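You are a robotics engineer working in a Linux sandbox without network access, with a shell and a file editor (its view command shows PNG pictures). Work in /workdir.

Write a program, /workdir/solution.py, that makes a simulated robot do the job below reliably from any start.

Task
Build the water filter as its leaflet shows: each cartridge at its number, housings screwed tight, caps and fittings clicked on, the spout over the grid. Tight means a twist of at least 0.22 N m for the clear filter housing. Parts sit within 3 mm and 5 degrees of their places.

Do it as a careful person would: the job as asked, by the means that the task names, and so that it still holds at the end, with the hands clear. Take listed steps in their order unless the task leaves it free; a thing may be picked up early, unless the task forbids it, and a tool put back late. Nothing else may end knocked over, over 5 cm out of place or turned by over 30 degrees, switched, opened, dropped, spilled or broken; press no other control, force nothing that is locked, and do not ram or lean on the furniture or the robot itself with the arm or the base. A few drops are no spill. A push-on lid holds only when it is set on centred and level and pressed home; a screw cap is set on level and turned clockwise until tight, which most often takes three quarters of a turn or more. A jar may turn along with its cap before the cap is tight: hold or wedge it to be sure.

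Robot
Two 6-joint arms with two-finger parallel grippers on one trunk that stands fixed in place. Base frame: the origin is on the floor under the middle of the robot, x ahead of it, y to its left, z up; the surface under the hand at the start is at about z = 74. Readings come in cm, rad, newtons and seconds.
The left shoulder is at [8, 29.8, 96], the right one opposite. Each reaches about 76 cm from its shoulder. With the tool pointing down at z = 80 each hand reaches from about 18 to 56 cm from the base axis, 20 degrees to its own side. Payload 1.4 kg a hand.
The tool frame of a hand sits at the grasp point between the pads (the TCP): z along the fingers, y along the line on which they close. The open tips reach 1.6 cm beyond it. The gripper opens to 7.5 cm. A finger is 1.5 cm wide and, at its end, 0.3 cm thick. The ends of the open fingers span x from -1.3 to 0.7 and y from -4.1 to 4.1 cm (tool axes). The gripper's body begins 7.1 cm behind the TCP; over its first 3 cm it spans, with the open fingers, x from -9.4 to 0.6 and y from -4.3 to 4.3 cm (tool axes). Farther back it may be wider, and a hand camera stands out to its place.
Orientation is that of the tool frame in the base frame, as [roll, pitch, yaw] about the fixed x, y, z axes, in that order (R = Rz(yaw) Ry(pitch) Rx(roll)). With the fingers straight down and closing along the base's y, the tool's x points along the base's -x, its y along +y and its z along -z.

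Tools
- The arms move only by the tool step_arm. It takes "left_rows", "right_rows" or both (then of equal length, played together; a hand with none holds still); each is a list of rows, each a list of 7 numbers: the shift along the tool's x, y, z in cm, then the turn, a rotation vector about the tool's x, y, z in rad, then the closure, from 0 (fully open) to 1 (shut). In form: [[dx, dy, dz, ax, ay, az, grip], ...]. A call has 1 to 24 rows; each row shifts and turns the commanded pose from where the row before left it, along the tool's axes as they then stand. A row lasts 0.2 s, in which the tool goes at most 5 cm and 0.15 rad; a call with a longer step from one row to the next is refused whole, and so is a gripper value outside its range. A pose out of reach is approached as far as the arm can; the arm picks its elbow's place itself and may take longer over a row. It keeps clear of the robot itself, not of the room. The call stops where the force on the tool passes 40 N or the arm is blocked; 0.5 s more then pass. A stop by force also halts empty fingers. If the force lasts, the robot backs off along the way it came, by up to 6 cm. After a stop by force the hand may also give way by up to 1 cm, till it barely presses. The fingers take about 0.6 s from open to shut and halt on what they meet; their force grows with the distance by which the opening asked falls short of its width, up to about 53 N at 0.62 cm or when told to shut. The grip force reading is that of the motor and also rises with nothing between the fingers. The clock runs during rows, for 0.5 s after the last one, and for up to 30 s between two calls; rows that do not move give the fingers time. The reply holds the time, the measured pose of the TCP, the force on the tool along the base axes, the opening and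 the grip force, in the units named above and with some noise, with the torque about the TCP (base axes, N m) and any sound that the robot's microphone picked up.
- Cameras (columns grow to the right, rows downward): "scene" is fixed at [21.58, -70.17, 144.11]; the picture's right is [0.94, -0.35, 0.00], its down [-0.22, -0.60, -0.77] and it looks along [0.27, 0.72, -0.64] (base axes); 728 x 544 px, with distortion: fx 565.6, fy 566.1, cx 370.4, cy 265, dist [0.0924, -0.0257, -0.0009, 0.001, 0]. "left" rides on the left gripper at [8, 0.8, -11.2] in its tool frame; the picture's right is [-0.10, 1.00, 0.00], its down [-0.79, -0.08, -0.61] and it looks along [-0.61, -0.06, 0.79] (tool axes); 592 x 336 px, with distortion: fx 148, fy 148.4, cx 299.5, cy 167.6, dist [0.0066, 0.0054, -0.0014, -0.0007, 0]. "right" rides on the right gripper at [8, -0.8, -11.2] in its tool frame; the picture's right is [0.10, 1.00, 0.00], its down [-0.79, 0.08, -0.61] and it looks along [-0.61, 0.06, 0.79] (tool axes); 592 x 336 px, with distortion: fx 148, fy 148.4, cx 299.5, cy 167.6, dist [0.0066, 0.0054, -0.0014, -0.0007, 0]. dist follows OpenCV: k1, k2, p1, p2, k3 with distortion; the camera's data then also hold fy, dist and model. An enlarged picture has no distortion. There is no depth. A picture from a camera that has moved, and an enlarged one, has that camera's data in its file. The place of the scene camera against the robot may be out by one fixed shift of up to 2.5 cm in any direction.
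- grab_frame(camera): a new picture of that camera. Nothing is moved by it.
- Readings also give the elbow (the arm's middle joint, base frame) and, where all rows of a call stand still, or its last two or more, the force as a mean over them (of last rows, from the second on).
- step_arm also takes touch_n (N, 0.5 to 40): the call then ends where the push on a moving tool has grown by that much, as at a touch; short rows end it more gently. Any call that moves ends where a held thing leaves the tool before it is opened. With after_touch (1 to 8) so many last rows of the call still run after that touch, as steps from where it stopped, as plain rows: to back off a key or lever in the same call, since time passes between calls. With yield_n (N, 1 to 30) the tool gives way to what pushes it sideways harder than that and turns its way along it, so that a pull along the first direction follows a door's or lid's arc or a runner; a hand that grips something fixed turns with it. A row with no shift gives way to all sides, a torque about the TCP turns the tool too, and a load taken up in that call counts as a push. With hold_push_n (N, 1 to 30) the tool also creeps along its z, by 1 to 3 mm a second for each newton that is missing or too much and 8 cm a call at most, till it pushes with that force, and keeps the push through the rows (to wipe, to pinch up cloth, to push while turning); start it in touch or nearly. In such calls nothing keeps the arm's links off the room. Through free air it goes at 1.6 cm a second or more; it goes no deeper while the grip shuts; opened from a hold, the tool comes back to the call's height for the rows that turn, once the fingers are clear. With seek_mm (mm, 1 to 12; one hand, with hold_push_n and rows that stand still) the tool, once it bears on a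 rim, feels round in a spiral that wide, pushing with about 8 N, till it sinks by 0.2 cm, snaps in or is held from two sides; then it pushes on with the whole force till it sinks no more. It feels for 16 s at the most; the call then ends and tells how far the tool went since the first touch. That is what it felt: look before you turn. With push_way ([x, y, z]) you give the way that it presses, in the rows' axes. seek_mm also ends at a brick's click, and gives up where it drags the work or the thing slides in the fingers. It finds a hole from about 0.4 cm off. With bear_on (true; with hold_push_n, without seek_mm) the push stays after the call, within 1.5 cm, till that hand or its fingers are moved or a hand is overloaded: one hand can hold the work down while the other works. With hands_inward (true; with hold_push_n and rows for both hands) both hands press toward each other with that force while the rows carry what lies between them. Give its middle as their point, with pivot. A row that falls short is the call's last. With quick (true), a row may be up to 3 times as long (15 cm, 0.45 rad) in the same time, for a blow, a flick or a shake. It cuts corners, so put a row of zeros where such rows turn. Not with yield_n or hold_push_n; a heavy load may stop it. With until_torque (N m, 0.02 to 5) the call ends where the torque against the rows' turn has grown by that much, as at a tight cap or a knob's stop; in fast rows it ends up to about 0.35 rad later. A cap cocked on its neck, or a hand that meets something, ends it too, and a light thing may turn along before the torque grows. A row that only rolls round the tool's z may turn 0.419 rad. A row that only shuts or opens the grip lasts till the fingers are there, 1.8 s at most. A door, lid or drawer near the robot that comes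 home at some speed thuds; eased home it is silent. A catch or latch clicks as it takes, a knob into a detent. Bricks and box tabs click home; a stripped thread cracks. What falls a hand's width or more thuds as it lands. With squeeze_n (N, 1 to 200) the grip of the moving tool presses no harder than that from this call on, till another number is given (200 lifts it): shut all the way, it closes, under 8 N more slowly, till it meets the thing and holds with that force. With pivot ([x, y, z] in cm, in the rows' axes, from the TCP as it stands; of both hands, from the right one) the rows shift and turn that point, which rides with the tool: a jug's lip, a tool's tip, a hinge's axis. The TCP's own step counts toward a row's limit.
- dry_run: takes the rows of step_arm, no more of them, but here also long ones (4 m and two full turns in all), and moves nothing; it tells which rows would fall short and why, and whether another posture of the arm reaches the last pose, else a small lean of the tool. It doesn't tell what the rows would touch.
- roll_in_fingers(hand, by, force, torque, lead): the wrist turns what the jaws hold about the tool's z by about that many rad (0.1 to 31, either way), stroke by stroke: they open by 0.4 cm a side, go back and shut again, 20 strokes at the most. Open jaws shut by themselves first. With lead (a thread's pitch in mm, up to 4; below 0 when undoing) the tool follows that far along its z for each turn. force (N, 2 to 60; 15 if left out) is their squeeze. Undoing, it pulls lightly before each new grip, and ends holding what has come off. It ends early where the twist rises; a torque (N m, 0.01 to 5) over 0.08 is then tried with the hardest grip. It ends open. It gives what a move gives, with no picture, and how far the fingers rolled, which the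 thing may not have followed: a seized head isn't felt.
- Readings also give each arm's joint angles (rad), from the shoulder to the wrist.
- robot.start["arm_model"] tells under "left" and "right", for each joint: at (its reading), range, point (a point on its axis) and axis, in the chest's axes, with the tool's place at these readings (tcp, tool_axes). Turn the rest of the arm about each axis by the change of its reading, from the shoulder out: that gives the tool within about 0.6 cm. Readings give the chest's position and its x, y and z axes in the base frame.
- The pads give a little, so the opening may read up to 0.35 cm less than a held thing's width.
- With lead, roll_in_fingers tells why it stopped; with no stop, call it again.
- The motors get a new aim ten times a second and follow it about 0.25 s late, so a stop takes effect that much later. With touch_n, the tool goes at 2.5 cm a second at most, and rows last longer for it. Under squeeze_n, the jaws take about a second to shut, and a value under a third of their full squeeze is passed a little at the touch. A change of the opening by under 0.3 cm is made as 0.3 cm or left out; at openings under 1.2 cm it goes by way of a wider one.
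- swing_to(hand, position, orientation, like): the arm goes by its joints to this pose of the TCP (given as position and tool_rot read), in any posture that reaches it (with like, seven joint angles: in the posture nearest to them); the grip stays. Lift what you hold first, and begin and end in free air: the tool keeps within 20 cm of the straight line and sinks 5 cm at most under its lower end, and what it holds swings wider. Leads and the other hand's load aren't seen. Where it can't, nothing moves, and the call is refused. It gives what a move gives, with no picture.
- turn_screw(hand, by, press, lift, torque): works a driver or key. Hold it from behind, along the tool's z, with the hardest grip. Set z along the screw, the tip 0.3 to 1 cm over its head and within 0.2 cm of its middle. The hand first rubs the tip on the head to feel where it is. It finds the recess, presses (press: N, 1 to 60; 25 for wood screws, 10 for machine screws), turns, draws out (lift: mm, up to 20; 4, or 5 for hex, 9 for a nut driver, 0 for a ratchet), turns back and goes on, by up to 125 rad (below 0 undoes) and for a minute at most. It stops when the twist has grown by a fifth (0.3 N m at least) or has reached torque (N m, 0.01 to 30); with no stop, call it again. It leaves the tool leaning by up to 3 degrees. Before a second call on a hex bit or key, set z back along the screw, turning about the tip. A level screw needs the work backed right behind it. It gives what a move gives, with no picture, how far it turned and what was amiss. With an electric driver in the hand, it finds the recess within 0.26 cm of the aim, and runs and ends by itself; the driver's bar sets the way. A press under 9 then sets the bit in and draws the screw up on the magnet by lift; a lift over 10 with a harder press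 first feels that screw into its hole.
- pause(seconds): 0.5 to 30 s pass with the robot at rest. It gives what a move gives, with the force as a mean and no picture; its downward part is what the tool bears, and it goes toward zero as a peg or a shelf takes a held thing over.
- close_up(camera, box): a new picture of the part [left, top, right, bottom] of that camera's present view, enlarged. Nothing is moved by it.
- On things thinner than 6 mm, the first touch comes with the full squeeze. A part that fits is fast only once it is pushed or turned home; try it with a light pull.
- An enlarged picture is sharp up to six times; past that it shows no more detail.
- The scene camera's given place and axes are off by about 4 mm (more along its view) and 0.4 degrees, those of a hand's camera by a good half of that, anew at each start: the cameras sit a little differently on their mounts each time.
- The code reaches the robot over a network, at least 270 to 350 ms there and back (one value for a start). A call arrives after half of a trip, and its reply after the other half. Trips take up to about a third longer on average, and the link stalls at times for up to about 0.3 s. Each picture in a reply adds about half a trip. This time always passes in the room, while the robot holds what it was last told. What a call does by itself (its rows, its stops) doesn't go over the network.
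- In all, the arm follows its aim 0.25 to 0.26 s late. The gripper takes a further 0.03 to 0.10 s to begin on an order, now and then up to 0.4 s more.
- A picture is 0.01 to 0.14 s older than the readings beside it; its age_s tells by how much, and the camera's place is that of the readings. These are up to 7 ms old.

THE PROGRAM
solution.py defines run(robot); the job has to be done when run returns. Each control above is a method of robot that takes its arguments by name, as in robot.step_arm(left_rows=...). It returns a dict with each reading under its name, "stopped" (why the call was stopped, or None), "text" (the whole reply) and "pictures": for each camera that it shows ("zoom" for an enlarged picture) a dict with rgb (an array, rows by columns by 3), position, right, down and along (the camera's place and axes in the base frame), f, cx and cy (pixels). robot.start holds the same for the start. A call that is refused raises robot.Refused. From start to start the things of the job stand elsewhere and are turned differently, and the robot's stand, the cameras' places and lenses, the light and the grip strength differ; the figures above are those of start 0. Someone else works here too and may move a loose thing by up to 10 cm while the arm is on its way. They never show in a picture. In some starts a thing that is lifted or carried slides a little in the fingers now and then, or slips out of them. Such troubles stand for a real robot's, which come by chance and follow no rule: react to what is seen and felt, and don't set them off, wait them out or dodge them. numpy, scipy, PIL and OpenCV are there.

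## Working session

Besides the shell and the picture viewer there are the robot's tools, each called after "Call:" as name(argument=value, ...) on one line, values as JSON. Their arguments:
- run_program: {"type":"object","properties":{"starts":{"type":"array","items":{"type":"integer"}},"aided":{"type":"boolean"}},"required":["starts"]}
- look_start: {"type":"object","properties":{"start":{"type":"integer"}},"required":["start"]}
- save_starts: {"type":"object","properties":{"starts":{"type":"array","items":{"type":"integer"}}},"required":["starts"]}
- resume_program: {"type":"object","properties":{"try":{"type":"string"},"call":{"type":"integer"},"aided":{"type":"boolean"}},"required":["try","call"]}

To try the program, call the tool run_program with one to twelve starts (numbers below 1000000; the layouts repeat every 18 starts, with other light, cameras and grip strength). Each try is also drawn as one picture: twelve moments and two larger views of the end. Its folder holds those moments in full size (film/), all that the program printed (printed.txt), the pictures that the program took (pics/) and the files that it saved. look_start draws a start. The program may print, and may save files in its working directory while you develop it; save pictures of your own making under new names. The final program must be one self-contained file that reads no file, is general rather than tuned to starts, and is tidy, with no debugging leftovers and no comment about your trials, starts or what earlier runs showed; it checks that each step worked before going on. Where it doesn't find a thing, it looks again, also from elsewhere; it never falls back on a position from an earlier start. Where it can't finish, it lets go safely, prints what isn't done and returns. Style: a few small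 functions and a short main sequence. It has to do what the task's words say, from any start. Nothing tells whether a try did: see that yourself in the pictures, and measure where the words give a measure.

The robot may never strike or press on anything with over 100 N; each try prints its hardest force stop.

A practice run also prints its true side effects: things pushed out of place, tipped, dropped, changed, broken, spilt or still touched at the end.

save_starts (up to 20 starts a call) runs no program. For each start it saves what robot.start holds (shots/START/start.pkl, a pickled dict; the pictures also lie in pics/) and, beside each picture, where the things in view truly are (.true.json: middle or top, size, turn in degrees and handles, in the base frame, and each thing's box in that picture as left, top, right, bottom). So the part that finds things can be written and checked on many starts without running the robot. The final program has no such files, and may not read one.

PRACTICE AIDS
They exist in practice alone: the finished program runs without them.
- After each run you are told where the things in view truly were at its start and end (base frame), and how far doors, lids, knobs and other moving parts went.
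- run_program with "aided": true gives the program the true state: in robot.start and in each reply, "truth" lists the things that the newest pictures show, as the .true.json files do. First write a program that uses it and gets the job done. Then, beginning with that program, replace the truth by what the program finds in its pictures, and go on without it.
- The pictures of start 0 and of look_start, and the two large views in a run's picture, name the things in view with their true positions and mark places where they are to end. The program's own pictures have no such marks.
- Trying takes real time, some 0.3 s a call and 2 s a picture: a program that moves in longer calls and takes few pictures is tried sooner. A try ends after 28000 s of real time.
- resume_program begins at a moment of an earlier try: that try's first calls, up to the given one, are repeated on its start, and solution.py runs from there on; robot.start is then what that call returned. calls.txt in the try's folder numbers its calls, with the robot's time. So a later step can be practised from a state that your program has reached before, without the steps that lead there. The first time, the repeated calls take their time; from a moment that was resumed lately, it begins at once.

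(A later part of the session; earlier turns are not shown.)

View /workdir/runs/002_start0/pics/003_zoom.png

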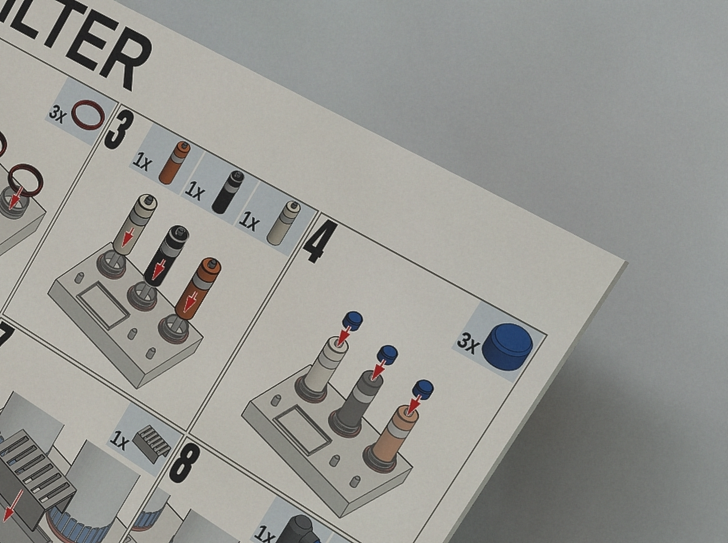

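View /workdir/runs/002_start0/pics/004_zoom.png

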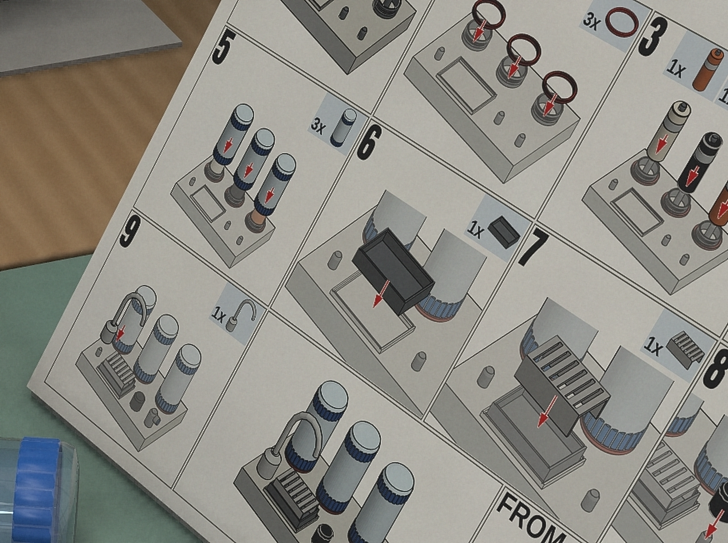

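View /workdir/runs/002_start0/pics/005_zoom.png

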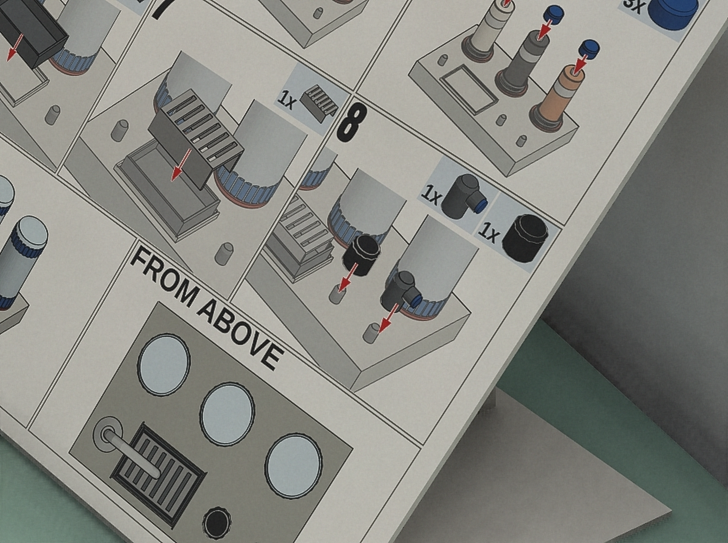

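View /workdir/runs/002_start0/pics/006_zoom.png

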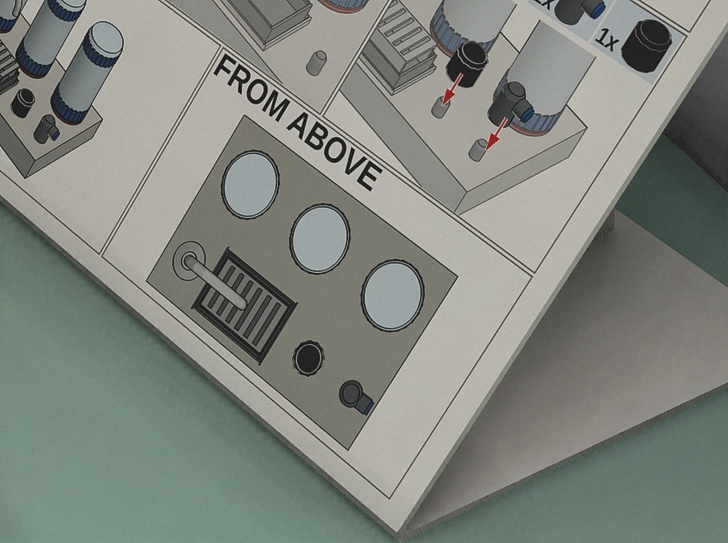

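View /workdir/runs/002_start0/pics/007_zoom.png

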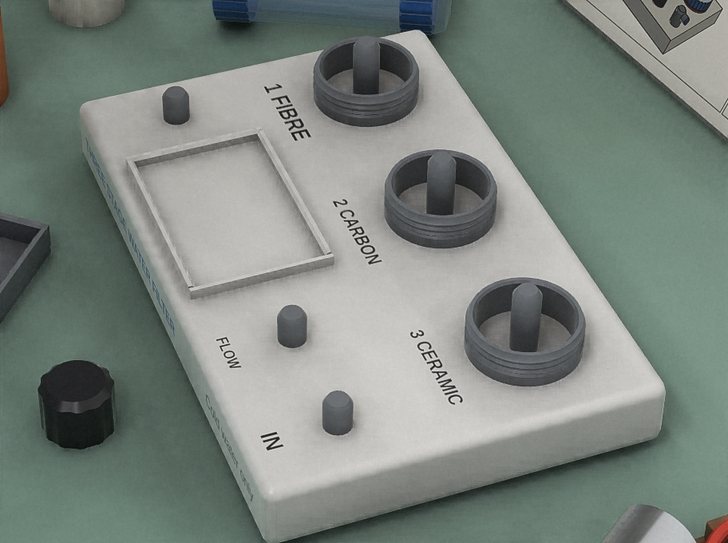

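View /workdir/runs/002_start0/pics/008_zoom.png

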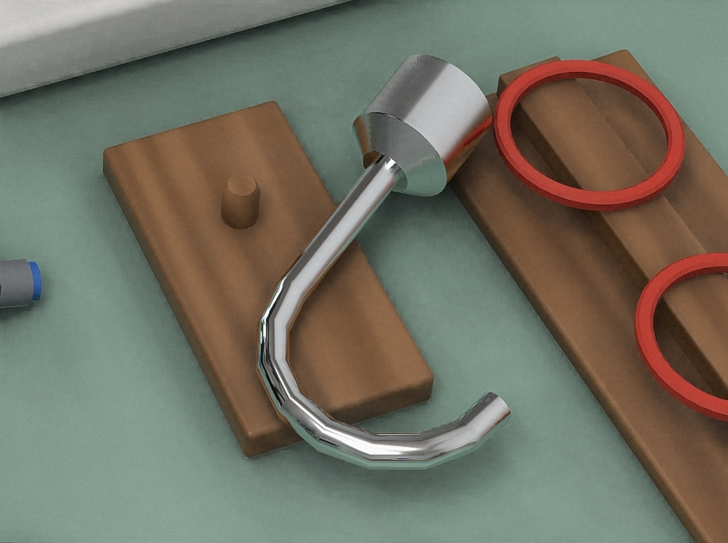

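View /workdir/runs/002_start0/pics/009_zoom.png

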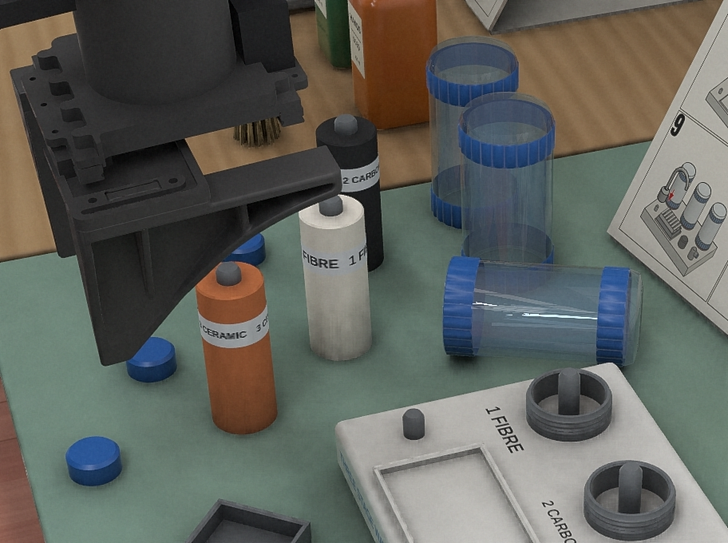

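View /workdir/runs/002_start0/film.png

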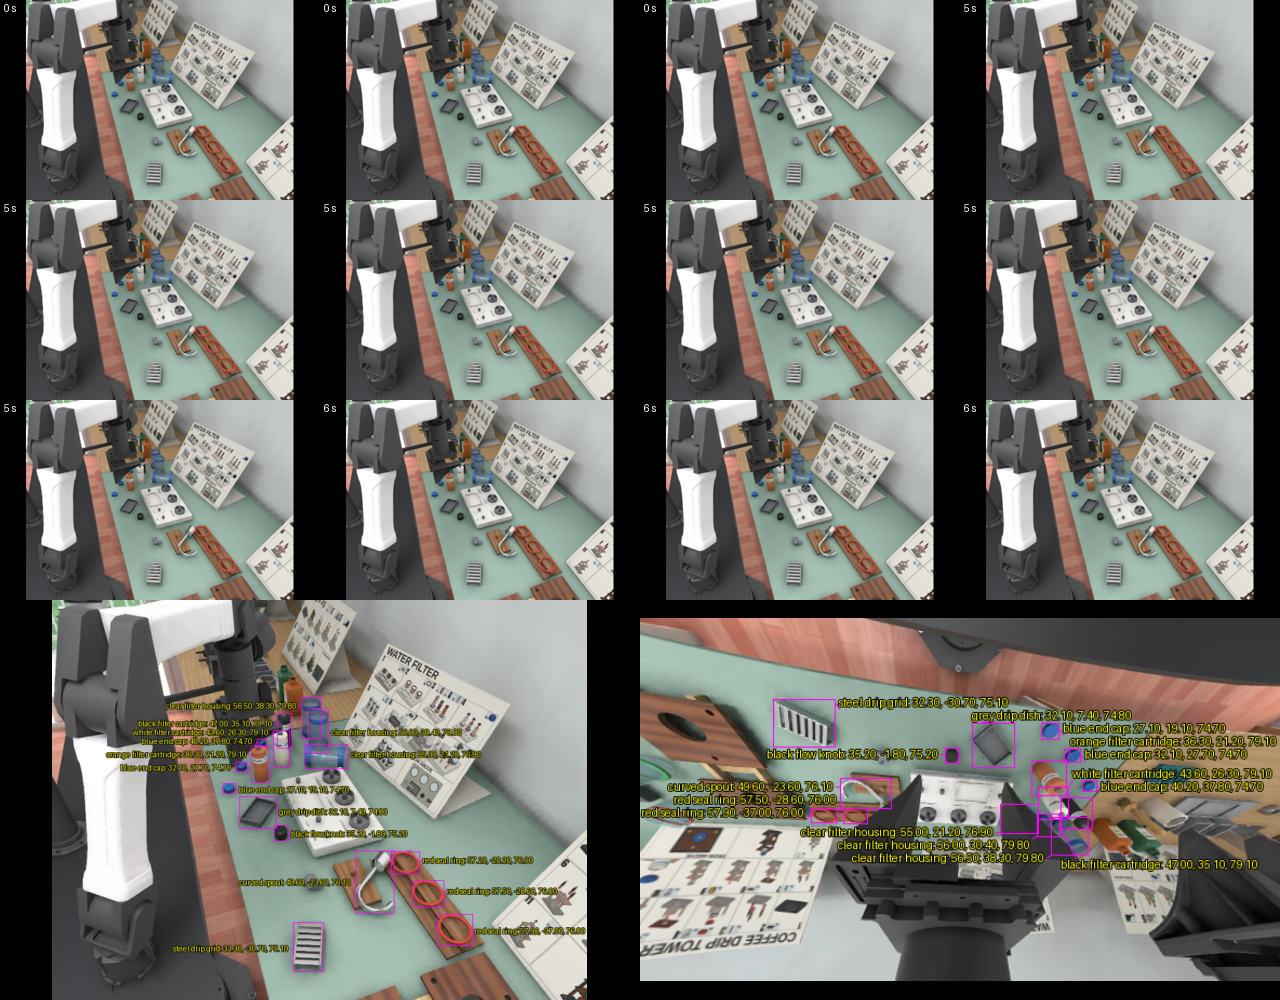

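```bash
cd /workdir; ls shots/1 shots/1/pics; python3 - <<'E'
import json,pickle,cv2,numpy as np
for s in range(18):
    d=pickle.load(open(f'shots/{s}/start.pkl','rb'))
    p=d['pictures']['scene']
    print('== start',s,'scene',p['position'],p['along'],p['f'],p['rgb'].shape,'L',d['left_position'],'R',d['right_position'],d['chest position'])
    T={}
    for c in('scene','right','left'):
        for t in json.load(open(f'shots/{s}/pics/000_{c}.true.json'))['things']:
            T[(t['name'],tuple(t['centre']))]=t
    for k in sorted(T):
        t=T[k];print('  ',t['name'],t['centre'],t['size'],t['yaw'],t['tilt'],t['foot_top_z'], {k:v for k,v in t.items() if k not in('name','centre','size','yaw','tilt','foot_top_z','box')} or '')
for g in range(3):
    ims=[cv2.resize(cv2.imread(f'shots/{s}/pics/000_scene.png'),(728,544)) for s in range(g*6,g*6+6)]
    cv2.imwrite(f'pics/ov{g}.png',np.vstack([np.hstack(ims[:3]),np.hstack(ims[3:])]))
E
```

```text
shots/1:
pics
start.pkl

shots/1/pics:
000_left.json
000_left.png
000_left.true.json
000_right.json
000_right.png
000_right.true.json
000_scene.json
000_scene.png
000_scene.true.json
== start 0 scene [ 21.58 -70.17 144.11] [ 0.2686  0.7184 -0.6417] 565.6 (544, 728, 3) L [29.18, 26.54, 102.0] R [27.3, -2.51, 99.89] [0.01, -0.01, 95.99]
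   black filter cartridge [47.0, 35.1, 79.1] [3.8, 3.7, 10.3] 24.0 0 [74.0, 84.3] 
   black flow knob [35.2, -1.8, 75.2] [3.0, 2.9, 2.4] -105.0 0 [74.0, 76.4] 
   blue end cap [27.1, 19.1, 74.7] [3.0, 2.9, 1.4] 35.0 0 [74.0, 75.4] 
   blue end cap [32.1, 27.7, 74.7] [3.0, 2.9, 1.4] -169.0 0 [74.0, 75.4] 
   blue end cap [40.2, 37.8, 74.7] [3.0, 2.9, 1.4] -174.0 0 [74.0, 75.4] 
   clear filter housing [55.0, 21.2, 76.9] [5.8, 5.8, 11.6] 89.0 90 [74.0, 79.8] 
   clear filter housing [56.0, 30.4, 79.8] [5.8, 5.8, 11.6] -76.0 0 [74.0, 85.6] 
   clear filter housing [56.5, 38.3, 79.8] [5.8, 5.8, 11.6] -90.0 0 [74.0, 85.6] 
   curved spout [49.6, -23.6, 76.1] [9.2, 3.3, 13.1] -57.0 94 [73.8, 78.4] 
   grey drip dish [32.1, 7.4, 74.8] [8.5, 5.5, 1.6] -131.0 0 [74.0, 75.6] 
   orange filter cartridge [36.3, 21.2, 79.1] [3.8, 3.7, 10.3] -160.0 0 [74.0, 84.3] 
   red seal ring [57.2, -20.2, 76.0] [5.9, 5.9, 0.5] -87.0 0 [75.8, 76.3] 
   red seal ring [57.5, -28.6, 76.0] [5.9, 5.9, 0.5] -87.0 0 [75.8, 76.3] 
   red seal ring [57.9, -37.0, 76.0] [5.9, 5.9, 0.5] -87.0 0 [75.8, 76.3] 
   steel drip grid [32.3, -30.7, 75.1] [7.7, 4.7, 2.3] -113.0 0 [74.0, 76.3] 
   white filter cartridge [43.6, 26.3, 79.1] [3.8, 3.7, 10.3] 63.0 0 [74.0, 84.3] 
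== start 1 scene [ 24.58  68.34 140.12] [ 0.0423 -0.7765 -0.6286] 647.9 (544, 728, 3) L [30.59, 13.43, 96.94] R [30.41, -13.79, 96.97] [-0.01, 0.0, 96.0]
   black filter cartridge [31.2, 18.8, 79.1] [3.8, 3.7, 10.3] 24.0 0 [74.0, 84.3] 
   black flow knob [26.6, -27.0, 75.2] [3.0, 2.9, 2.4] 45.0 0 [74.0, 76.4] 
   blue end cap [24.8, 16.0, 74.7] [3.0, 2.9, 1.4] 165.0 0 [74.0, 75.4] 
   blue end cap [26.7, 25.4, 74.7] [3.0, 2.9, 1.4] 53.0 0 [74.0, 75.4] 
   blue end cap [26.8, 9.5, 74.7] [3.0, 2.9, 1.4] -100.0 0 [74.0, 75.4] 
   clear filter housing [50.4, 10.3, 76.9] [5.8, 5.8, 11.6] 43.0 90 [74.0, 79.8] 
   clear filter housing [51.5, 28.3, 79.8] [5.8, 5.8, 11.6] -90.0 0 [74.0, 85.6] 
   clear filter housing [52.4, 20.6, 79.8] [5.8, 5.8, 11.6] -81.0 0 [74.0, 85.6] 
   curved spout [40.4, -26.6, 75.2] [9.2, 3.3, 13.1] -133.0 90 [72.8, 77.6] 
   grey drip dish [27.1, -6.5, 74.8] [8.5, 5.5, 1.6] 23.0 0 [74.0, 75.6] 
   orange filter cartridge [37.4, 9.3, 79.1] [3.8, 3.7, 10.3] -101.0 0 [74.0, 84.3] 
   red seal ring [52.0, -44.7, 76.0] [5.9, 5.9, 0.5] -90.0 0 [75.8, 76.3] 
   red seal ring [52.0, -36.3, 76.0] [5.9, 5.9, 0.5] -90.0 0 [75.8, 76.3] 
   red seal ring [52.1, -27.9, 76.0] [5.9, 5.9, 0.5] -90.0 0 [75.8, 76.3] 
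   steel drip grid [26.8, -35.0, 75.1] [7.7, 4.7, 2.3] 144.0 0 [74.0, 76.3] 
   white filter cartridge [39.2, 25.2, 79.1] [3.8, 3.7, 10.3] -78.0 0 [74.0, 84.3] 
== start 2 scene [ 14.88 -94.82 169.86] [ 0.2342  0.7313 -0.6406] 732.5 (544, 728, 3) L [37.1, 21.0, 96.92] R [28.98, -41.62, 96.84] [0.0, 0.0, 95.99]
   black filter cartridge [46.6, 42.2, 79.1] [3.8, 3.7, 10.3] -19.0 0 [74.0, 84.3] 
   black flow knob [50.4, -26.9, 75.2] [3.0, 2.9, 2.4] 79.0 0 [74.0, 76.4] 
   blue end cap [35.4, 22.0, 74.7] [3.0, 2.9, 1.4] 84.0 0 [74.0, 75.4] 
   blue end cap [36.6, 41.3, 74.7] [3.0, 2.9, 1.4] 31.0 0 [74.0, 75.4] 
   blue end cap [36.9, 35.2, 74.7] [3.0, 2.9, 1.4] 114.0 0 [74.0, 75.4] 
   clear filter housing [60.9, 33.5, 76.9] [5.8, 5.8, 11.6] 100.0 90 [74.0, 79.8] 
   clear filter housing [61.5, 25.7, 79.8] [5.8, 5.8, 11.6] -90.0 0 [74.0, 85.6] 
   clear filter housing [64.5, 43.5, 76.9] [5.8, 5.8, 11.6] -177.0 90 [74.0, 79.8] 
   curved spout [47.1, -11.3, 75.9] [9.2, 3.3, 13.1] -110.0 104 [72.8, 79.1] 
   grey drip dish [35.9, -1.0, 74.8] [8.5, 5.5, 1.6] -91.0 0 [74.0, 75.6] 
   orange filter cartridge [43.1, 24.4, 79.1] [3.8, 3.7, 10.3] -99.0 0 [74.0, 84.3] 
   red seal ring [60.8, -13.8, 76.0] [5.9, 5.9, 0.5] -89.0 0 [75.8, 76.3] 
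   red seal ring [60.9, -22.2, 76.0] [5.9, 5.9, 0.5] -89.0 0 [75.8, 76.3] 
   red seal ring [61.1, -30.6, 76.0] [5.9, 5.9, 0.5] -89.0 0 [75.8, 76.3] 
   steel drip grid [40.8, -29.3, 75.1] [7.7, 4.7, 2.3] -83.0 0 [74.0, 76.3] 
   white filter cartridge [49.6, 33.5, 79.1] [3.8, 3.7, 10.3] -84.0 0 [74.0, 84.3] 
== start 3 scene [-19.82  77.25 139.81] [ 0.5687 -0.5756 -0.5877] 686.4 (544, 728, 3) L [29.17, 36.39, 96.94] R [27.3, -1.35, 99.57] [0.01, -0.01, 96.01]
   black filter cartridge [32.2, 48.4, 79.1] [3.8, 3.7, 10.3] 141.0 0 [74.0, 84.3] 
   black flow knob [51.5, 1.2, 75.2] [3.0, 2.9, 2.4] 87.0 0 [74.0, 76.4] 
   blue end cap [18.0, 44.3, 74.7] [3.0, 2.9, 1.4] -35.0 0 [74.0, 75.4] 
   blue end cap [22.1, 37.5, 74.7] [3.0, 2.9, 1.4] 76.0 0 [74.0, 75.4] 
   blue end cap [24.1, 31.0, 74.7] [3.0, 2.9, 1.4] 81.0 0 [74.0, 75.4] 
   clear filter housing [48.5, 50.2, 76.9] [5.8, 5.8, 11.6] -27.0 90 [74.0, 79.8] 
   clear filter housing [48.6, 31.3, 76.9] [5.8, 5.8, 11.6] 47.0 90 [74.0, 79.8] 
   clear filter housing [51.1, 39.7, 79.8] [5.8, 5.8, 11.6] -103.0 0 [74.0, 85.6] 
   curved spout [36.8, -4.8, 75.4] [9.2, 3.3, 13.1] 69.0 90 [73.3, 77.6] 
   grey drip dish [21.3, -13.7, 74.8] [8.5, 5.5, 1.6] -64.0 0 [74.0, 75.6] 
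   orange filter cartridge [33.9, 30.2, 79.1] [3.8, 3.7, 10.3] 49.0 0 [74.0, 84.3] 
   red seal ring [47.0, -24.7, 76.0] [5.9, 5.9, 0.5] -90.0 0 [75.8, 76.3] 
   red seal ring [47.0, -16.3, 76.0] [5.9, 5.9, 0.5] -90.0 0 [75.8, 76.3] 
   red seal ring [47.0, -7.9, 76.0] [5.9, 5.9, 0.5] -90.0 0 [75.8, 76.3] 
   steel drip grid [28.8, -27.0, 75.1] [7.7, 4.7, 2.3] -17.0 0 [74.0, 76.3] 
   white filter cartridge [33.4, 41.5, 79.1] [3.8, 3.7, 10.3] 36.0 0 [74.0, 84.3] 
== start 4 scene [ 15.24  -2.67 183.5 ] [ 0.1417  0.1535 -0.9779] 527.9 (544, 728, 3) L [31.98, 44.72, 96.91] R [31.18, -35.77, 97.08] [0.0, 0.01, 96.02]
   black filter cartridge [31.2, 45.1, 79.1] [3.8, 3.7, 10.3] 121.0 0 [74.0, 84.3] 
   black flow knob [27.1, -2.6, 75.2] [3.0, 2.9, 2.4] -149.0 0 [74.0, 76.4] 
   blue end cap [23.8, 45.5, 74.7] [3.0, 2.9, 1.4] 50.0 0 [74.0, 75.4] 
   blue end cap [24.1, 30.1, 74.7] [3.0, 2.9, 1.4] -41.0 0 [74.0, 75.4] 
   blue end cap [25.3, 37.3, 74.7] [3.0, 2.9, 1.4] -91.0 0 [74.0, 75.4] 
   clear filter housing [50.4, 40.1, 76.9] [5.8, 5.8, 11.6] 22.0 90 [74.0, 79.8] 
   clear filter housing [55.0, 30.1, 79.8] [5.8, 5.8, 11.6] -76.0 0 [74.0, 85.6] 
   clear filter housing [60.5, 46.1, 79.8] [5.8, 5.8, 11.6] -75.0 0 [74.0, 85.6] 
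   curved spout [40.6, -15.5, 75.2] [9.2, 3.3, 13.1] 22.0 90 [72.8, 77.6] 
   grey drip dish [27.6, 6.8, 74.8] [8.5, 5.5, 1.6] -156.0 0 [74.0, 75.6] 
   orange filter cartridge [25.8, 21.0, 79.1] [3.8, 3.7, 10.3] -179.0 0 [74.0, 84.3] 
   red seal ring [52.0, -24.7, 76.0] [5.9, 5.9, 0.5] -90.0 0 [75.8, 76.3] 
   red seal ring [52.0, -16.3, 76.0] [5.9, 5.9, 0.5] -90.0 0 [75.8, 76.3] 
   red seal ring [52.0, -7.9, 76.0] [5.9, 5.9, 0.5] -90.0 0 [75.8, 76.3] 
   steel drip grid [26.0, -20.0, 75.1] [7.7, 4.7, 2.3] -157.0 0 [74.0, 76.3] 
   white filter cartridge [37.3, 31.0, 79.1] [3.8, 3.7, 10.3] 129.0 0 [74.0, 84.3] 
== start 5 scene [ 11.11 -93.49 174.08] [ 0.1778  0.6987 -0.6929] 732.5 (544, 728, 3) L [28.49, 17.5, 102.96] R [25.87, -8.75, 101.43] [-0.0, 0.01, 95.99]
   black filter cartridge [45.2, 36.4, 79.1] [3.8, 3.7, 10.3] 138.0 0 [74.0, 84.3] 
   black flow knob [45.5, -32.8, 75.2] [3.0, 2.9, 2.4] 124.0 0 [74.0, 76.4] 
   blue end cap [24.5, 26.1, 74.7] [3.0, 2.9, 1.4] -79.0 0 [74.0, 75.4] 
   blue end cap [28.2, 36.3, 74.7] [3.0, 2.9, 1.4] 28.0 0 [74.0, 75.4] 
   blue end cap [32.3, 26.5, 74.7] [3.0, 2.9, 1.4] -61.0 0 [74.0, 75.4] 
   clear filter housing [45.6, 26.0, 79.8] [5.8, 5.8, 11.6] -104.0 0 [74.0, 85.6] 
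   clear filter housing [56.5, 26.1, 76.9] [5.8, 5.8, 11.6] -133.0 90 [74.0, 79.8] 
   clear filter housing [56.9, 38.6, 76.9] [5.8, 5.8, 11.6] -168.0 90 [74.0, 79.8] 
   curved spout [37.7, -21.0, 75.7] [9.2, 3.3, 13.1] -17.0 99 [72.0, 79.4] 
   grey drip dish [26.3, -24.5, 74.8] [8.5, 5.5, 1.6] 102.0 0 [74.0, 75.6] 
   orange filter cartridge [35.8, 20.3, 79.1] [3.8, 3.7, 10.3] 120.0 0 [74.0, 84.3] 
   red seal ring [53.1, -36.4, 76.0] [5.9, 5.9, 0.5] -90.0 0 [75.8, 76.3] 
   red seal ring [53.2, -28.0, 76.0] [5.9, 5.9, 0.5] -90.0 0 [75.8, 76.3] 
   red seal ring [53.3, -19.6, 76.0] [5.9, 5.9, 0.5] -90.0 0 [75.8, 76.3] 
   steel drip grid [26.6, -36.5, 75.1] [7.7, 4.7, 2.3] -156.0 0 [74.0, 76.3] 
   white filter cartridge [25.5, 20.0, 79.1] [3.8, 3.7, 10.3] -69.0 0 [74.0, 84.3] 
== start 6 scene [-11.71 126.04 208.11] [ 0.3088 -0.6146 -0.7259] 732.5 (544, 728, 3) L [28.7, 27.49, 99.98] R [30.37, -38.29, 99.15] [0.0, 0.01, 96.0]
   black filter cartridge [38.4, 47.5, 79.1] [3.8, 3.7, 10.3] 32.0 0 [74.0, 84.3] 
   black flow knob [65.1, -11.3, 75.2] [3.0, 2.9, 2.4] 112.0 0 [74.0, 76.4] 
   blue end cap [24.7, 48.0, 74.7] [3.0, 2.9, 1.4] -59.0 0 [74.0, 75.4] 
   blue end cap [24.8, 34.4, 74.7] [3.0, 2.9, 1.4] 111.0 0 [74.0, 75.4] 
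   blue end cap [31.8, 36.8, 74.7] [3.0, 2.9, 1.4] 9.0 0 [74.0, 75.4] 
   clear filter housing [42.6, 32.7, 79.8] [5.8, 5.8, 11.6] -89.0 0 [74.0, 85.6] 
   clear filter housing [55.0, 31.2, 76.9] [5.8, 5.8, 11.6] 46.0 90 [74.0, 79.8] 
   clear filter housing [61.6, 45.0, 76.9] [5.8, 5.8, 11.6] -143.0 90 [74.0, 79.8] 
   curved spout [38.2, -6.0, 75.7] [9.2, 3.3, 13.1] 41.0 90 [74.0, 77.4] 
   grey drip dish [25.5, -8.0, 74.8] [8.5, 5.5, 1.6] 113.0 0 [74.0, 75.6] 
   orange filter cartridge [29.3, 23.4, 79.1] [3.8, 3.7, 10.3] 22.0 0 [74.0, 84.3] 
   red seal ring [51.5, -7.1, 76.0] [5.9, 5.9, 0.5] -89.0 0 [75.8, 76.3] 
   red seal ring [51.6, -15.5, 76.0] [5.9, 5.9, 0.5] -89.0 0 [75.8, 76.3] 
   red seal ring [51.8, -23.9, 76.0] [5.9, 5.9, 0.5] -89.0 0 [75.8, 76.3] 
   steel drip grid [32.3, -20.3, 75.1] [7.7, 4.7, 2.3] 70.0 0 [74.0, 76.3] 
   white filter cartridge [45.8, 41.7, 79.1] [3.8, 3.7, 10.3] -22.0 0 [74.0, 84.3] 
== start 7 scene [ 10.59 147.14 171.88] [ 0.2401 -0.8158 -0.5261] 732.5 (544, 728, 3) L [33.47, 27.53, 96.94] R [29.82, -39.35, 96.67] [-0.01, -0.0, 96.0]
   black filter cartridge [50.1, 41.3, 79.1] [3.8, 3.7, 10.3] 95.0 0 [74.0, 84.3] 
   black flow knob [31.3, -10.6, 75.2] [3.0, 2.9, 2.4] 179.0 0 [74.0, 76.4] 
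   blue end cap [29.2, 23.2, 74.7] [3.0, 2.9, 1.4] 158.0 0 [74.0, 75.4] 
   blue end cap [34.1, 29.5, 74.7] [3.0, 2.9, 1.4] -102.0 0 [74.0, 75.4] 
   blue end cap [41.1, 39.3, 74.7] [3.0, 2.9, 1.4] -61.0 0 [74.0, 75.4] 
   clear filter housing [56.5, 34.5, 79.8] [5.8, 5.8, 11.6] -90.0 0 [74.0, 85.6] 
   clear filter housing [64.0, 32.5, 76.9] [5.8, 5.8, 11.6] 152.0 90 [74.0, 79.8] 
   clear filter housing [65.6, 43.4, 76.9] [5.8, 5.8, 11.6] -12.0 90 [74.0, 79.8] 
   curved spout [42.6, -17.4, 81.7] [9.2, 3.3, 13.1] -107.0 0 [75.2, 88.3] 
   grey drip dish [31.8, 6.7, 74.8] [8.5, 5.5, 1.6] -83.0 0 [74.0, 75.6] 
   orange filter cartridge [50.7, 27.4, 79.1] [3.8, 3.7, 10.3] -26.0 0 [74.0, 84.3] 
   red seal ring [55.8, -29.6, 76.0] [5.9, 5.9, 0.5] -94.0 0 [75.8, 76.3] 
   red seal ring [56.4, -21.2, 76.0] [5.9, 5.9, 0.5] -94.0 0 [75.8, 76.3] 
   red seal ring [57.0, -12.9, 76.0] [5.9, 5.9, 0.5] -94.0 0 [75.8, 76.3] 
   steel drip grid [39.9, -30.5, 75.1] [7.7, 4.7, 2.3] -15.0 0 [74.0, 76.3] 
   white filter cartridge [48.2, 34.8, 79.1] [3.8, 3.7, 10.3] -98.0 0 [74.0, 84.3] 
== start 8 scene [  7.53  85.14 193.44] [ 0.2672 -0.515  -0.8145] 732.5 (544, 728, 3) L [21.39, 50.87, 96.89] R [29.27, -40.44, 96.68] [0.01, 0.0, 95.99]
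   black filter cartridge [53.6, 42.9, 79.1] [3.8, 3.7, 10.3] 143.0 0 [74.0, 84.3] 
   black flow knob [33.8, -7.0, 75.2] [3.0, 2.9, 2.4] -177.0 0 [74.0, 76.4] 
   blue end cap [32.4, 25.6, 74.7] [3.0, 2.9, 1.4] 136.0 0 [74.0, 75.4] 
   blue end cap [33.0, 44.3, 74.7] [3.0, 2.9, 1.4] 103.0 0 [74.0, 75.4] 
   blue end cap [38.8, 29.9, 74.7] [3.0, 2.9, 1.4] -54.0 0 [74.0, 75.4] 
   clear filter housing [54.4, 25.1, 79.8] [5.8, 5.8, 11.6] -86.0 0 [74.0, 85.6] 
   clear filter housing [56.6, 34.1, 76.9] [5.8, 5.8, 11.6] 104.0 90 [74.0, 79.8] 
   clear filter housing [68.7, 37.6, 76.9] [5.8, 5.8, 11.6] -147.0 90 [74.0, 79.8] 
   curved spout [48.1, -15.7, 76.1] [9.2, 3.3, 13.1] -153.0 93 [74.0, 78.1] 
   grey drip dish [32.3, -16.1, 74.8] [8.5, 5.5, 1.6] 22.0 0 [74.0, 75.6] 
   orange filter cartridge [45.7, 25.6, 79.1] [3.8, 3.7, 10.3] 92.0 0 [74.0, 84.3] 
   red seal ring [57.6, -21.8, 76.0] [5.9, 5.9, 0.5] -89.0 0 [75.8, 76.3] 
   red seal ring [57.6, -13.4, 76.0] [5.9, 5.9, 0.5] -89.0 0 [75.8, 76.3] 
   red seal ring [57.7, -30.2, 76.0] [5.9, 5.9, 0.5] -89.0 0 [75.8, 76.3] 
   steel drip grid [40.9, -30.1, 75.1] [7.7, 4.7, 2.3] -78.0 0 [74.0, 76.3] 
   white filter cartridge [46.6, 33.0, 79.1] [3.8, 3.7, 10.3] 37.0 0 [74.0, 84.3] 
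== start 9 scene [  6.36 -70.43 140.52] [ 0.2515  0.6985 -0.67  ] 599.7 (544, 728, 3) L [32.36, 22.65, 100.97] R [26.46, -6.95, 96.97] [-0.01, -0.01, 95.99]
   black filter cartridge [44.1, 32.1, 79.1] [3.8, 3.7, 10.3] -110.0 0 [74.0, 84.3] 
   black flow knob [24.1, -18.5, 75.2] [3.0, 2.9, 2.4] 157.0 0 [74.0, 76.4] 
   blue end cap [20.3, 26.1, 74.7] [3.0, 2.9, 1.4] -80.0 0 [74.0, 75.4] 
   blue end cap [21.4, 9.1, 74.7] [3.0, 2.9, 1.4] 67.0 0 [74.0, 75.4] 
   blue end cap [27.2, 37.3, 74.7] [3.0, 2.9, 1.4] 39.0 0 [74.0, 75.4] 
   clear filter housing [42.9, 21.6, 76.9] [5.8, 5.8, 11.6] -154.0 90 [74.0, 79.8] 
   clear filter housing [55.2, 28.3, 76.9] [5.8, 5.8, 11.6] 165.0 90 [74.0, 79.8] 
   clear filter housing [59.3, 41.4, 76.9] [5.8, 5.8, 11.6] -46.0 90 [74.0, 79.8] 
   curved spout [38.4, -21.8, 75.9] [9.2, 3.3, 13.1] -136.0 86 [72.2, 79.6] 
   grey drip dish [21.1, -9.9, 74.8] [8.5, 5.5, 1.6] 59.0 0 [74.0, 75.6] 
   orange filter cartridge [30.9, 22.7, 79.1] [3.8, 3.7, 10.3] 165.0 0 [74.0, 84.3] 
   red seal ring [47.3, -34.7, 76.0] [5.9, 5.9, 0.5] -96.0 0 [75.8, 76.3] 
   red seal ring [48.1, -26.3, 76.0] [5.9, 5.9, 0.5] -96.0 0 [75.8, 76.3] 
   red seal ring [48.9, -18.0, 76.0] [5.9, 5.9, 0.5] -96.0 0 [75.8, 76.3] 
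   steel drip grid [35.0, -37.6, 75.1] [7.7, 4.7, 2.3] -173.0 0 [74.0, 76.3] 
   white filter cartridge [36.2, 32.1, 79.1] [3.8, 3.7, 10.3] 130.0 0 [74.0, 84.3] 
== start 10 scene [ 31.59 -77.89 121.9 ] [ 0.1217  0.8848 -0.4499] 625.0 (544, 728, 3) L [28.12, 18.3, 102.16] R [27.07, -4.42, 99.39] [0.0, 0.0, 96.01]
   black filter cartridge [37.8, 43.9, 79.1] [3.8, 3.7, 10.3] 145.0 0 [74.0, 84.3] 
   black flow knob [45.6, -28.4, 75.2] [3.0, 2.9, 2.4] -91.0 0 [74.0, 76.4] 
   blue end cap [30.8, 25.0, 74.7] [3.0, 2.9, 1.4] -137.0 0 [74.0, 75.4] 
   blue end cap [31.0, 39.9, 74.7] [3.0, 2.9, 1.4] -66.0 0 [74.0, 75.4] 
   blue end cap [31.9, 33.7, 74.7] [3.0, 2.9, 1.4] 4.0 0 [74.0, 75.4] 
   clear filter housing [49.6, 29.0, 76.9] [5.8, 5.8, 11.6] 52.0 90 [74.0, 79.8] 
   clear filter housing [50.9, 42.1, 79.8] [5.8, 5.8, 11.6] -100.0 0 [74.0, 85.6] 
   clear filter housing [65.3, 33.5, 76.9] [5.8, 5.8, 11.6] -21.0 90 [74.0, 79.8] 
   curved spout [45.7, -21.9, 75.5] [9.2, 3.3, 13.1] 101.0 92 [73.6, 77.4] 
   grey drip dish [28.4, -17.2, 74.8] [8.5, 5.5, 1.6] 58.0 0 [74.0, 75.6] 
   orange filter cartridge [41.9, 27.9, 79.1] [3.8, 3.7, 10.3] -158.0 0 [74.0, 84.3] 
   red seal ring [48.9, -20.8, 75.9] [5.9, 5.9, 0.5] -119.0 151 [73.7, 78.1] 
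   red seal ring [53.8, -13.2, 76.0] [5.9, 5.9, 0.5] -87.0 0 [75.8, 76.3] 
   red seal ring [54.7, -30.0, 76.0] [5.9, 5.9, 0.5] -87.0 0 [75.8, 76.3] 
   steel drip grid [35.9, -31.2, 75.1] [7.7, 4.7, 2.3] 28.0 0 [74.0, 76.3] 
   white filter cartridge [38.3, 37.2, 79.1] [3.8, 3.7, 10.3] 152.0 0 [74.0, 84.3] 
== start 11 scene [ -6.05 -57.18 190.3 ] [ 0.3396  0.473  -0.813 ] 732.5 (544, 728, 3) L [22.84, 49.79, 96.82] R [26.08, -8.05, 99.16] [-0.01, -0.03, 95.99]
   black filter cartridge [39.3, 29.7, 79.1] [3.8, 3.7, 10.3] -5.0 0 [74.0, 84.3] 
   black flow knob [35.7, -29.1, 75.2] [3.0, 2.9, 2.4] 78.0 0 [74.0, 76.4] 
   blue end cap [32.3, 39.3, 74.7] [3.0, 2.9, 1.4] 179.0 0 [74.0, 75.4] 
   blue end cap [32.7, 29.7, 74.7] [3.0, 2.9, 1.4] 43.0 0 [74.0, 75.4] 
   blue end cap [40.0, 40.4, 74.7] [3.0, 2.9, 1.4] 134.0 0 [74.0, 75.4] 
   clear filter housing [56.5, 34.5, 79.8] [5.8, 5.8, 11.6] -90.0 0 [74.0, 85.6] 
   clear filter housing [60.5, 25.7, 76.9] [5.8, 5.8, 11.6] -164.0 90 [74.0, 79.8] 
   clear filter housing [61.0, 42.6, 76.9] [5.8, 5.8, 11.6] 24.0 90 [74.0, 79.8] 
   curved spout [43.6, -20.8, 75.7] [9.2, 3.3, 13.1] -25.0 89 [73.8, 77.5] 
   grey drip dish [28.5, -3.3, 74.8] [8.5, 5.5, 1.6] 5.0 0 [74.0, 75.6] 
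   orange filter cartridge [47.9, 27.7, 79.1] [3.8, 3.7, 10.3] 63.0 0 [74.0, 84.3] 
   red seal ring [49.9, -15.1, 76.0] [5.9, 5.9, 0.5] -72.0 0 [75.8, 76.3] 
   red seal ring [52.5, -23.1, 76.0] [5.9, 5.9, 0.5] -72.0 0 [75.8, 76.3] 
   red seal ring [55.1, -31.1, 76.0] [5.9, 5.9, 0.5] -72.0 0 [75.8, 76.3] 
   steel drip grid [28.3, -27.6, 75.1] [7.7, 4.7, 2.3] 173.0 0 [74.0, 76.3] 
   white filter cartridge [46.6, 38.0, 79.1] [3.8, 3.7, 10.3] 151.0 0 [74.0, 84.3] 
== start 12 scene [ 16.8   83.84 138.18] [ 0.2815 -0.7653 -0.5789] 653.2 (544, 728, 3) L [29.69, 15.34, 96.95] R [31.65, -10.7, 96.96] [-0.01, -0.0, 95.98]
   black filter cartridge [32.6, 30.4, 79.1] [3.8, 3.7, 10.3] -72.0 0 [74.0, 84.3] 
   black flow knob [45.9, -31.5, 75.2] [3.0, 2.9, 2.4] 59.0 0 [74.0, 76.4] 
   blue end cap [29.2, 11.8, 74.7] [3.0, 2.9, 1.4] -169.0 0 [74.0, 75.4] 
   blue end cap [40.2, 30.0, 74.7] [3.0, 2.9, 1.4] -140.0 0 [74.0, 75.4] 
   blue end cap [40.9, 40.0, 74.7] [3.0, 2.9, 1.4] -24.0 0 [74.0, 75.4] 
   clear filter housing [56.5, 34.5, 79.8] [5.8, 5.8, 11.6] -90.0 0 [74.0, 85.6] 
   clear filter housing [57.7, 25.8, 76.9] [5.8, 5.8, 11.6] 86.0 90 [74.0, 79.8] 
   clear filter housing [70.1, 42.3, 76.9] [5.8, 5.8, 11.6] -73.0 90 [74.0, 79.8] 
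   curved spout [50.2, -18.8, 76.1] [9.2, 3.3, 13.1] 150.0 100 [71.8, 80.5] 
   grey drip dish [35.3, -14.0, 74.8] [8.5, 5.5, 1.6] 54.0 0 [74.0, 75.6] 
   orange filter cartridge [46.5, 25.8, 79.1] [3.8, 3.7, 10.3] -140.0 0 [74.0, 84.3] 
   red seal ring [58.0, -31.3, 76.0] [5.9, 5.9, 0.5] -95.0 0 [75.8, 76.3] 
   red seal ring [58.7, -22.9, 76.0] [5.9, 5.9, 0.5] -95.0 0 [75.8, 76.3] 
   red seal ring [59.4, -14.5, 76.0] [5.9, 5.9, 0.5] -95.0 0 [75.8, 76.3] 
   steel drip grid [34.7, -26.0, 75.1] [7.7, 4.7, 2.3] 160.0 0 [74.0, 76.3] 
   white filter cartridge [48.2, 36.6, 79.1] [3.8, 3.7, 10.3] -148.0 0 [74.0, 84.3] 
== start 13 scene [ 32.4  -76.64 139.88] [ 0.1418  0.7797 -0.6099] 592.8 (544, 728, 3) L [32.81, 22.34, 96.89] R [31.25, -11.94, 97.0] [-0.01, -0.01, 96.0]
   black filter cartridge [44.0, 38.5, 79.1] [3.8, 3.7, 10.3] -86.0 0 [74.0, 84.3] 
   black flow knob [34.1, -8.6, 75.2] [3.0, 2.9, 2.4] 126.0 0 [74.0, 76.4] 
   blue end cap [28.9, 28.0, 74.7] [3.0, 2.9, 1.4] 103.0 0 [74.0, 75.4] 
   blue end cap [30.4, 4.8, 74.7] [3.0, 2.9, 1.4] 114.0 0 [74.0, 75.4] 
   blue end cap [31.2, 15.6, 74.7] [3.0, 2.9, 1.4] -111.0 0 [74.0, 75.4] 
   clear filter housing [56.6, 40.4, 76.9] [5.8, 5.8, 11.6] -106.0 90 [74.0, 79.8] 
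   clear filter housing [57.9, 19.9, 79.8] [5.8, 5.8, 11.6] -82.0 0 [74.0, 85.6] 
   clear filter housing [59.2, 27.8, 76.9] [5.8, 5.8, 11.6] 54.0 90 [74.0, 79.8] 
   curved spout [46.1, -14.4, 75.2] [9.2, 3.3, 13.1] 62.0 89 [72.7, 77.8] 
   grey drip dish [37.2, -23.5, 74.8] [8.5, 5.5, 1.6] 177.0 0 [74.0, 75.6] 
   orange filter cartridge [49.2, 21.0, 79.1] [3.8, 3.7, 10.3] -93.0 0 [74.0, 84.3] 
   red seal ring [57.0, -34.7, 76.0] [5.9, 5.9, 0.5] -90.0 0 [75.8, 76.3] 
   red seal ring [57.0, -26.3, 76.0] [5.9, 5.9, 0.5] -90.0 0 [75.8, 76.3] 
   red seal ring [57.0, -17.9, 76.0] [5.9, 5.9, 0.5] -90.0 0 [75.8, 76.3] 
   steel drip grid [48.3, -35.1, 75.1] [7.7, 4.7, 2.3] -93.0 0 [74.0, 76.3] 
   white filter cartridge [37.1, 32.2, 79.1] [3.8, 3.7, 10.3] -160.0 0 [74.0, 84.3] 
== start 14 scene [ 10.68  85.74 182.99] [ 0.2819 -0.5861 -0.7596] 732.5 (544, 728, 3) L [30.87, 28.69, 96.9] R [29.56, -40.0, 96.71] [0.0, -0.0, 95.99]
   black filter cartridge [50.5, 42.0, 79.1] [3.8, 3.7, 10.3] -23.0 0 [74.0, 84.3] 
   black flow knob [29.1, -9.9, 75.2] [3.0, 2.9, 2.4] 67.0 0 [74.0, 76.4] 
   blue end cap [34.1, 34.0, 74.7] [3.0, 2.9, 1.4] -40.0 0 [74.0, 75.4] 
   blue end cap [34.6, 21.1, 74.7] [3.0, 2.9, 1.4] 96.0 0 [74.0, 75.4] 
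   blue end cap [44.3, 33.9, 74.7] [3.0, 2.9, 1.4] -179.0 0 [74.0, 75.4] 
   clear filter housing [57.2, 26.7, 79.8] [5.8, 5.8, 11.6] -87.0 0 [74.0, 85.6] 
   clear filter housing [62.0, 45.0, 76.9] [5.8, 5.8, 11.6] -159.0 90 [74.0, 79.8] 
   clear filter housing [66.4, 30.8, 79.8] [5.8, 5.8, 11.6] -103.0 0 [74.0, 85.6] 
   curved spout [46.8, -22.0, 75.5] [9.2, 3.3, 13.1] 77.0 92 [73.6, 77.4] 
   grey drip dish [32.4, 3.6, 74.8] [8.5, 5.5, 1.6] 132.0 0 [74.0, 75.6] 
   orange filter cartridge [42.0, 27.7, 79.1] [3.8, 3.7, 10.3] -115.0 0 [74.0, 84.3] 
   red seal ring [54.6, -11.9, 76.0] [5.9, 5.9, 0.5] -82.0 0 [75.8, 76.3] 
   red seal ring [55.8, -20.2, 76.0] [5.9, 5.9, 0.5] -82.0 0 [75.8, 76.3] 
   red seal ring [57.0, -28.5, 76.0] [5.9, 5.9, 0.5] -82.0 0 [75.8, 76.3] 
   steel drip grid [30.6, -26.3, 75.1] [7.7, 4.7, 2.3] 166.0 0 [74.0, 76.3] 
   white filter cartridge [48.5, 28.4, 79.1] [3.8, 3.7, 10.3] 161.0 0 [74.0, 84.3] 
== start 15 scene [ 37.65 -70.68 145.91] [ 0.1415  0.7224 -0.6769] 531.6 (544, 728, 3) L [25.35, 47.21, 102.11] R [30.44, -13.98, 96.92] [0.01, 0.0, 95.98]
   black filter cartridge [53.3, 32.4, 79.1] [3.8, 3.7, 10.3] 33.0 0 [74.0, 84.3] 
   black flow knob [36.1, -32.6, 75.2] [3.0, 2.9, 2.4] 81.0 0 [74.0, 76.4] 
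   blue end cap [35.0, 15.1, 74.7] [3.0, 2.9, 1.4] 13.0 0 [74.0, 75.4] 
   blue end cap [35.6, 25.5, 74.7] [3.0, 2.9, 1.4] -22.0 0 [74.0, 75.4] 
   blue end cap [40.1, 31.4, 74.7] [3.0, 2.9, 1.4] -99.0 0 [74.0, 75.4] 
   clear filter housing [63.3, 21.2, 76.9] [5.8, 5.8, 11.6] 16.0 90 [74.0, 79.8] 
   clear filter housing [65.8, 29.5, 76.9] [5.8, 5.8, 11.6] 129.0 90 [74.0, 79.8] 
   clear filter housing [66.9, 42.4, 76.9] [5.8, 5.8, 11.6] -48.0 90 [74.0, 79.8] 
   curved spout [48.3, -21.1, 75.7] [9.2, 3.3, 13.1] 96.0 89 [73.9, 77.5] 
   grey drip dish [37.3, -19.7, 74.8] [8.5, 5.5, 1.6] -24.0 0 [74.0, 75.6] 
   orange filter cartridge [53.1, 24.4, 79.1] [3.8, 3.7, 10.3] 62.0 0 [74.0, 84.3] 
   red seal ring [62.1, -26.9, 76.0] [5.9, 5.9, 0.5] -90.0 0 [75.8, 76.3] 
   red seal ring [62.1, -18.5, 76.0] [5.9, 5.9, 0.5] -90.0 0 [75.8, 76.3] 
   red seal ring [62.2, -35.3, 76.0] [5.9, 5.9, 0.5] -90.0 0 [75.8, 76.3] 
   steel drip grid [47.8, -35.9, 75.1] [7.7, 4.7, 2.3] -44.0 0 [74.0, 76.3] 
   white filter cartridge [47.0, 27.3, 79.1] [3.8, 3.7, 10.3] 1.0 0 [74.0, 84.3] 
== start 16 scene [ 21.68  63.35 159.38] [ 0.2908 -0.5174 -0.8048] 559.8 (544, 728, 3) L [29.66, 15.78, 101.76] R [28.08, -42.91, 96.89] [-0.01, -0.01, 96.0]
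   black filter cartridge [44.8, 43.2, 79.1] [3.8, 3.7, 10.3] 150.0 0 [74.0, 84.3] 
   black flow knob [49.9, -32.2, 75.2] [3.0, 2.9, 2.4] -105.0 0 [74.0, 76.4] 
   blue end cap [33.8, 13.7, 74.7] [3.0, 2.9, 1.4] -26.0 0 [74.0, 75.4] 
   blue end cap [35.6, 27.3, 74.7] [3.0, 2.9, 1.4] 52.0 0 [74.0, 75.4] 
   blue end cap [42.1, 32.4, 74.7] [3.0, 2.9, 1.4] -58.0 0 [74.0, 75.4] 
   clear filter housing [58.1, 45.0, 76.9] [5.8, 5.8, 11.6] -32.0 90 [74.0, 79.8] 
   clear filter housing [61.5, 34.5, 79.8] [5.8, 5.8, 11.6] -90.0 0 [74.0, 85.6] 
   clear filter housing [62.7, 26.0, 76.9] [5.8, 5.8, 11.6] -175.0 90 [74.0, 79.8] 
   curved spout [47.2, -21.2, 75.2] [9.2, 3.3, 13.1] -11.0 97 [72.8, 77.6] 
   grey drip dish [37.7, -11.2, 74.8] [8.5, 5.5, 1.6] -39.0 0 [74.0, 75.6] 
   orange filter cartridge [49.5, 25.7, 79.1] [3.8, 3.7, 10.3] 157.0 0 [74.0, 84.3] 
   red seal ring [61.3, -29.0, 76.0] [5.9, 5.9, 0.5] -101.0 0 [75.8, 76.3] 
   red seal ring [62.9, -20.7, 76.0] [5.9, 5.9, 0.5] -101.0 0 [75.8, 76.3] 
   red seal ring [64.5, -12.5, 76.0] [5.9, 5.9, 0.5] -101.0 0 [75.8, 76.3] 
   steel drip grid [36.8, -30.4, 75.1] [7.7, 4.7, 2.3] 52.0 0 [74.0, 76.3] 
   white filter cartridge [39.2, 21.0, 79.1] [3.8, 3.7, 10.3] -74.0 0 [74.0, 84.3] 
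== start 17 scene [  6.13  38.37 165.96] [ 0.333  -0.3537 -0.8741] 499.3 (544, 728, 3) L [30.96, 12.65, 96.95] R [37.0, -21.5, 96.94] [-0.01, 0.0, 96.0]
   black filter cartridge [47.6, 29.2, 79.1] [3.8, 3.7, 10.3] -127.0 0 [74.0, 84.3] 
   black flow knob [26.6, -26.0, 75.2] [3.0, 2.9, 2.4] 154.0 0 [74.0, 76.4] 
   blue end cap [21.1, 10.8, 74.7] [3.0, 2.9, 1.4] 50.0 0 [74.0, 75.4] 
   blue end cap [23.0, -2.9, 74.7] [3.0, 2.9, 1.4] 43.0 0 [74.0, 75.4] 
   blue end cap [25.9, 25.3, 74.7] [3.0, 2.9, 1.4] 37.0 0 [74.0, 75.4] 
   clear filter housing [44.0, 18.8, 79.8] [5.8, 5.8, 11.6] -67.0 0 [74.0, 85.6] 
   clear filter housing [53.2, 10.8, 79.8] [5.8, 5.8, 11.6] -97.0 0 [74.0, 85.6] 
   clear filter housing [62.7, 18.9, 79.8] [5.8, 5.8, 11.6] -98.0 0 [74.0, 85.6] 
   curved spout [34.1, -38.9, 75.8] [9.2, 3.3, 13.1] -113.0 103 [72.6, 79.1] 
   grey drip dish [24.6, -13.5, 74.8] [8.5, 5.5, 1.6] -80.0 0 [74.0, 75.6] 
   orange filter cartridge [45.0, 11.4, 79.1] [3.8, 3.7, 10.3] -93.0 0 [74.0, 84.3] 
   red seal ring [51.3, -27.7, 76.0] [5.9, 5.9, 0.5] -84.0 0 [75.8, 76.3] 
   red seal ring [52.3, -36.0, 76.0] [5.9, 5.9, 0.5] -84.0 0 [75.8, 76.3] 
   red seal ring [53.2, -44.4, 76.0] [5.9, 5.9, 0.5] -84.0 0 [75.8, 76.3] 
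   steel drip grid [35.1, -46.0, 75.1] [7.7, 4.7, 2.3] -180.0 0 [74.0, 76.3] 
   white filter cartridge [30.6, 12.8, 79.1] [3.8, 3.7, 10.3] 62.0 0 [74.0, 84.3] 
```

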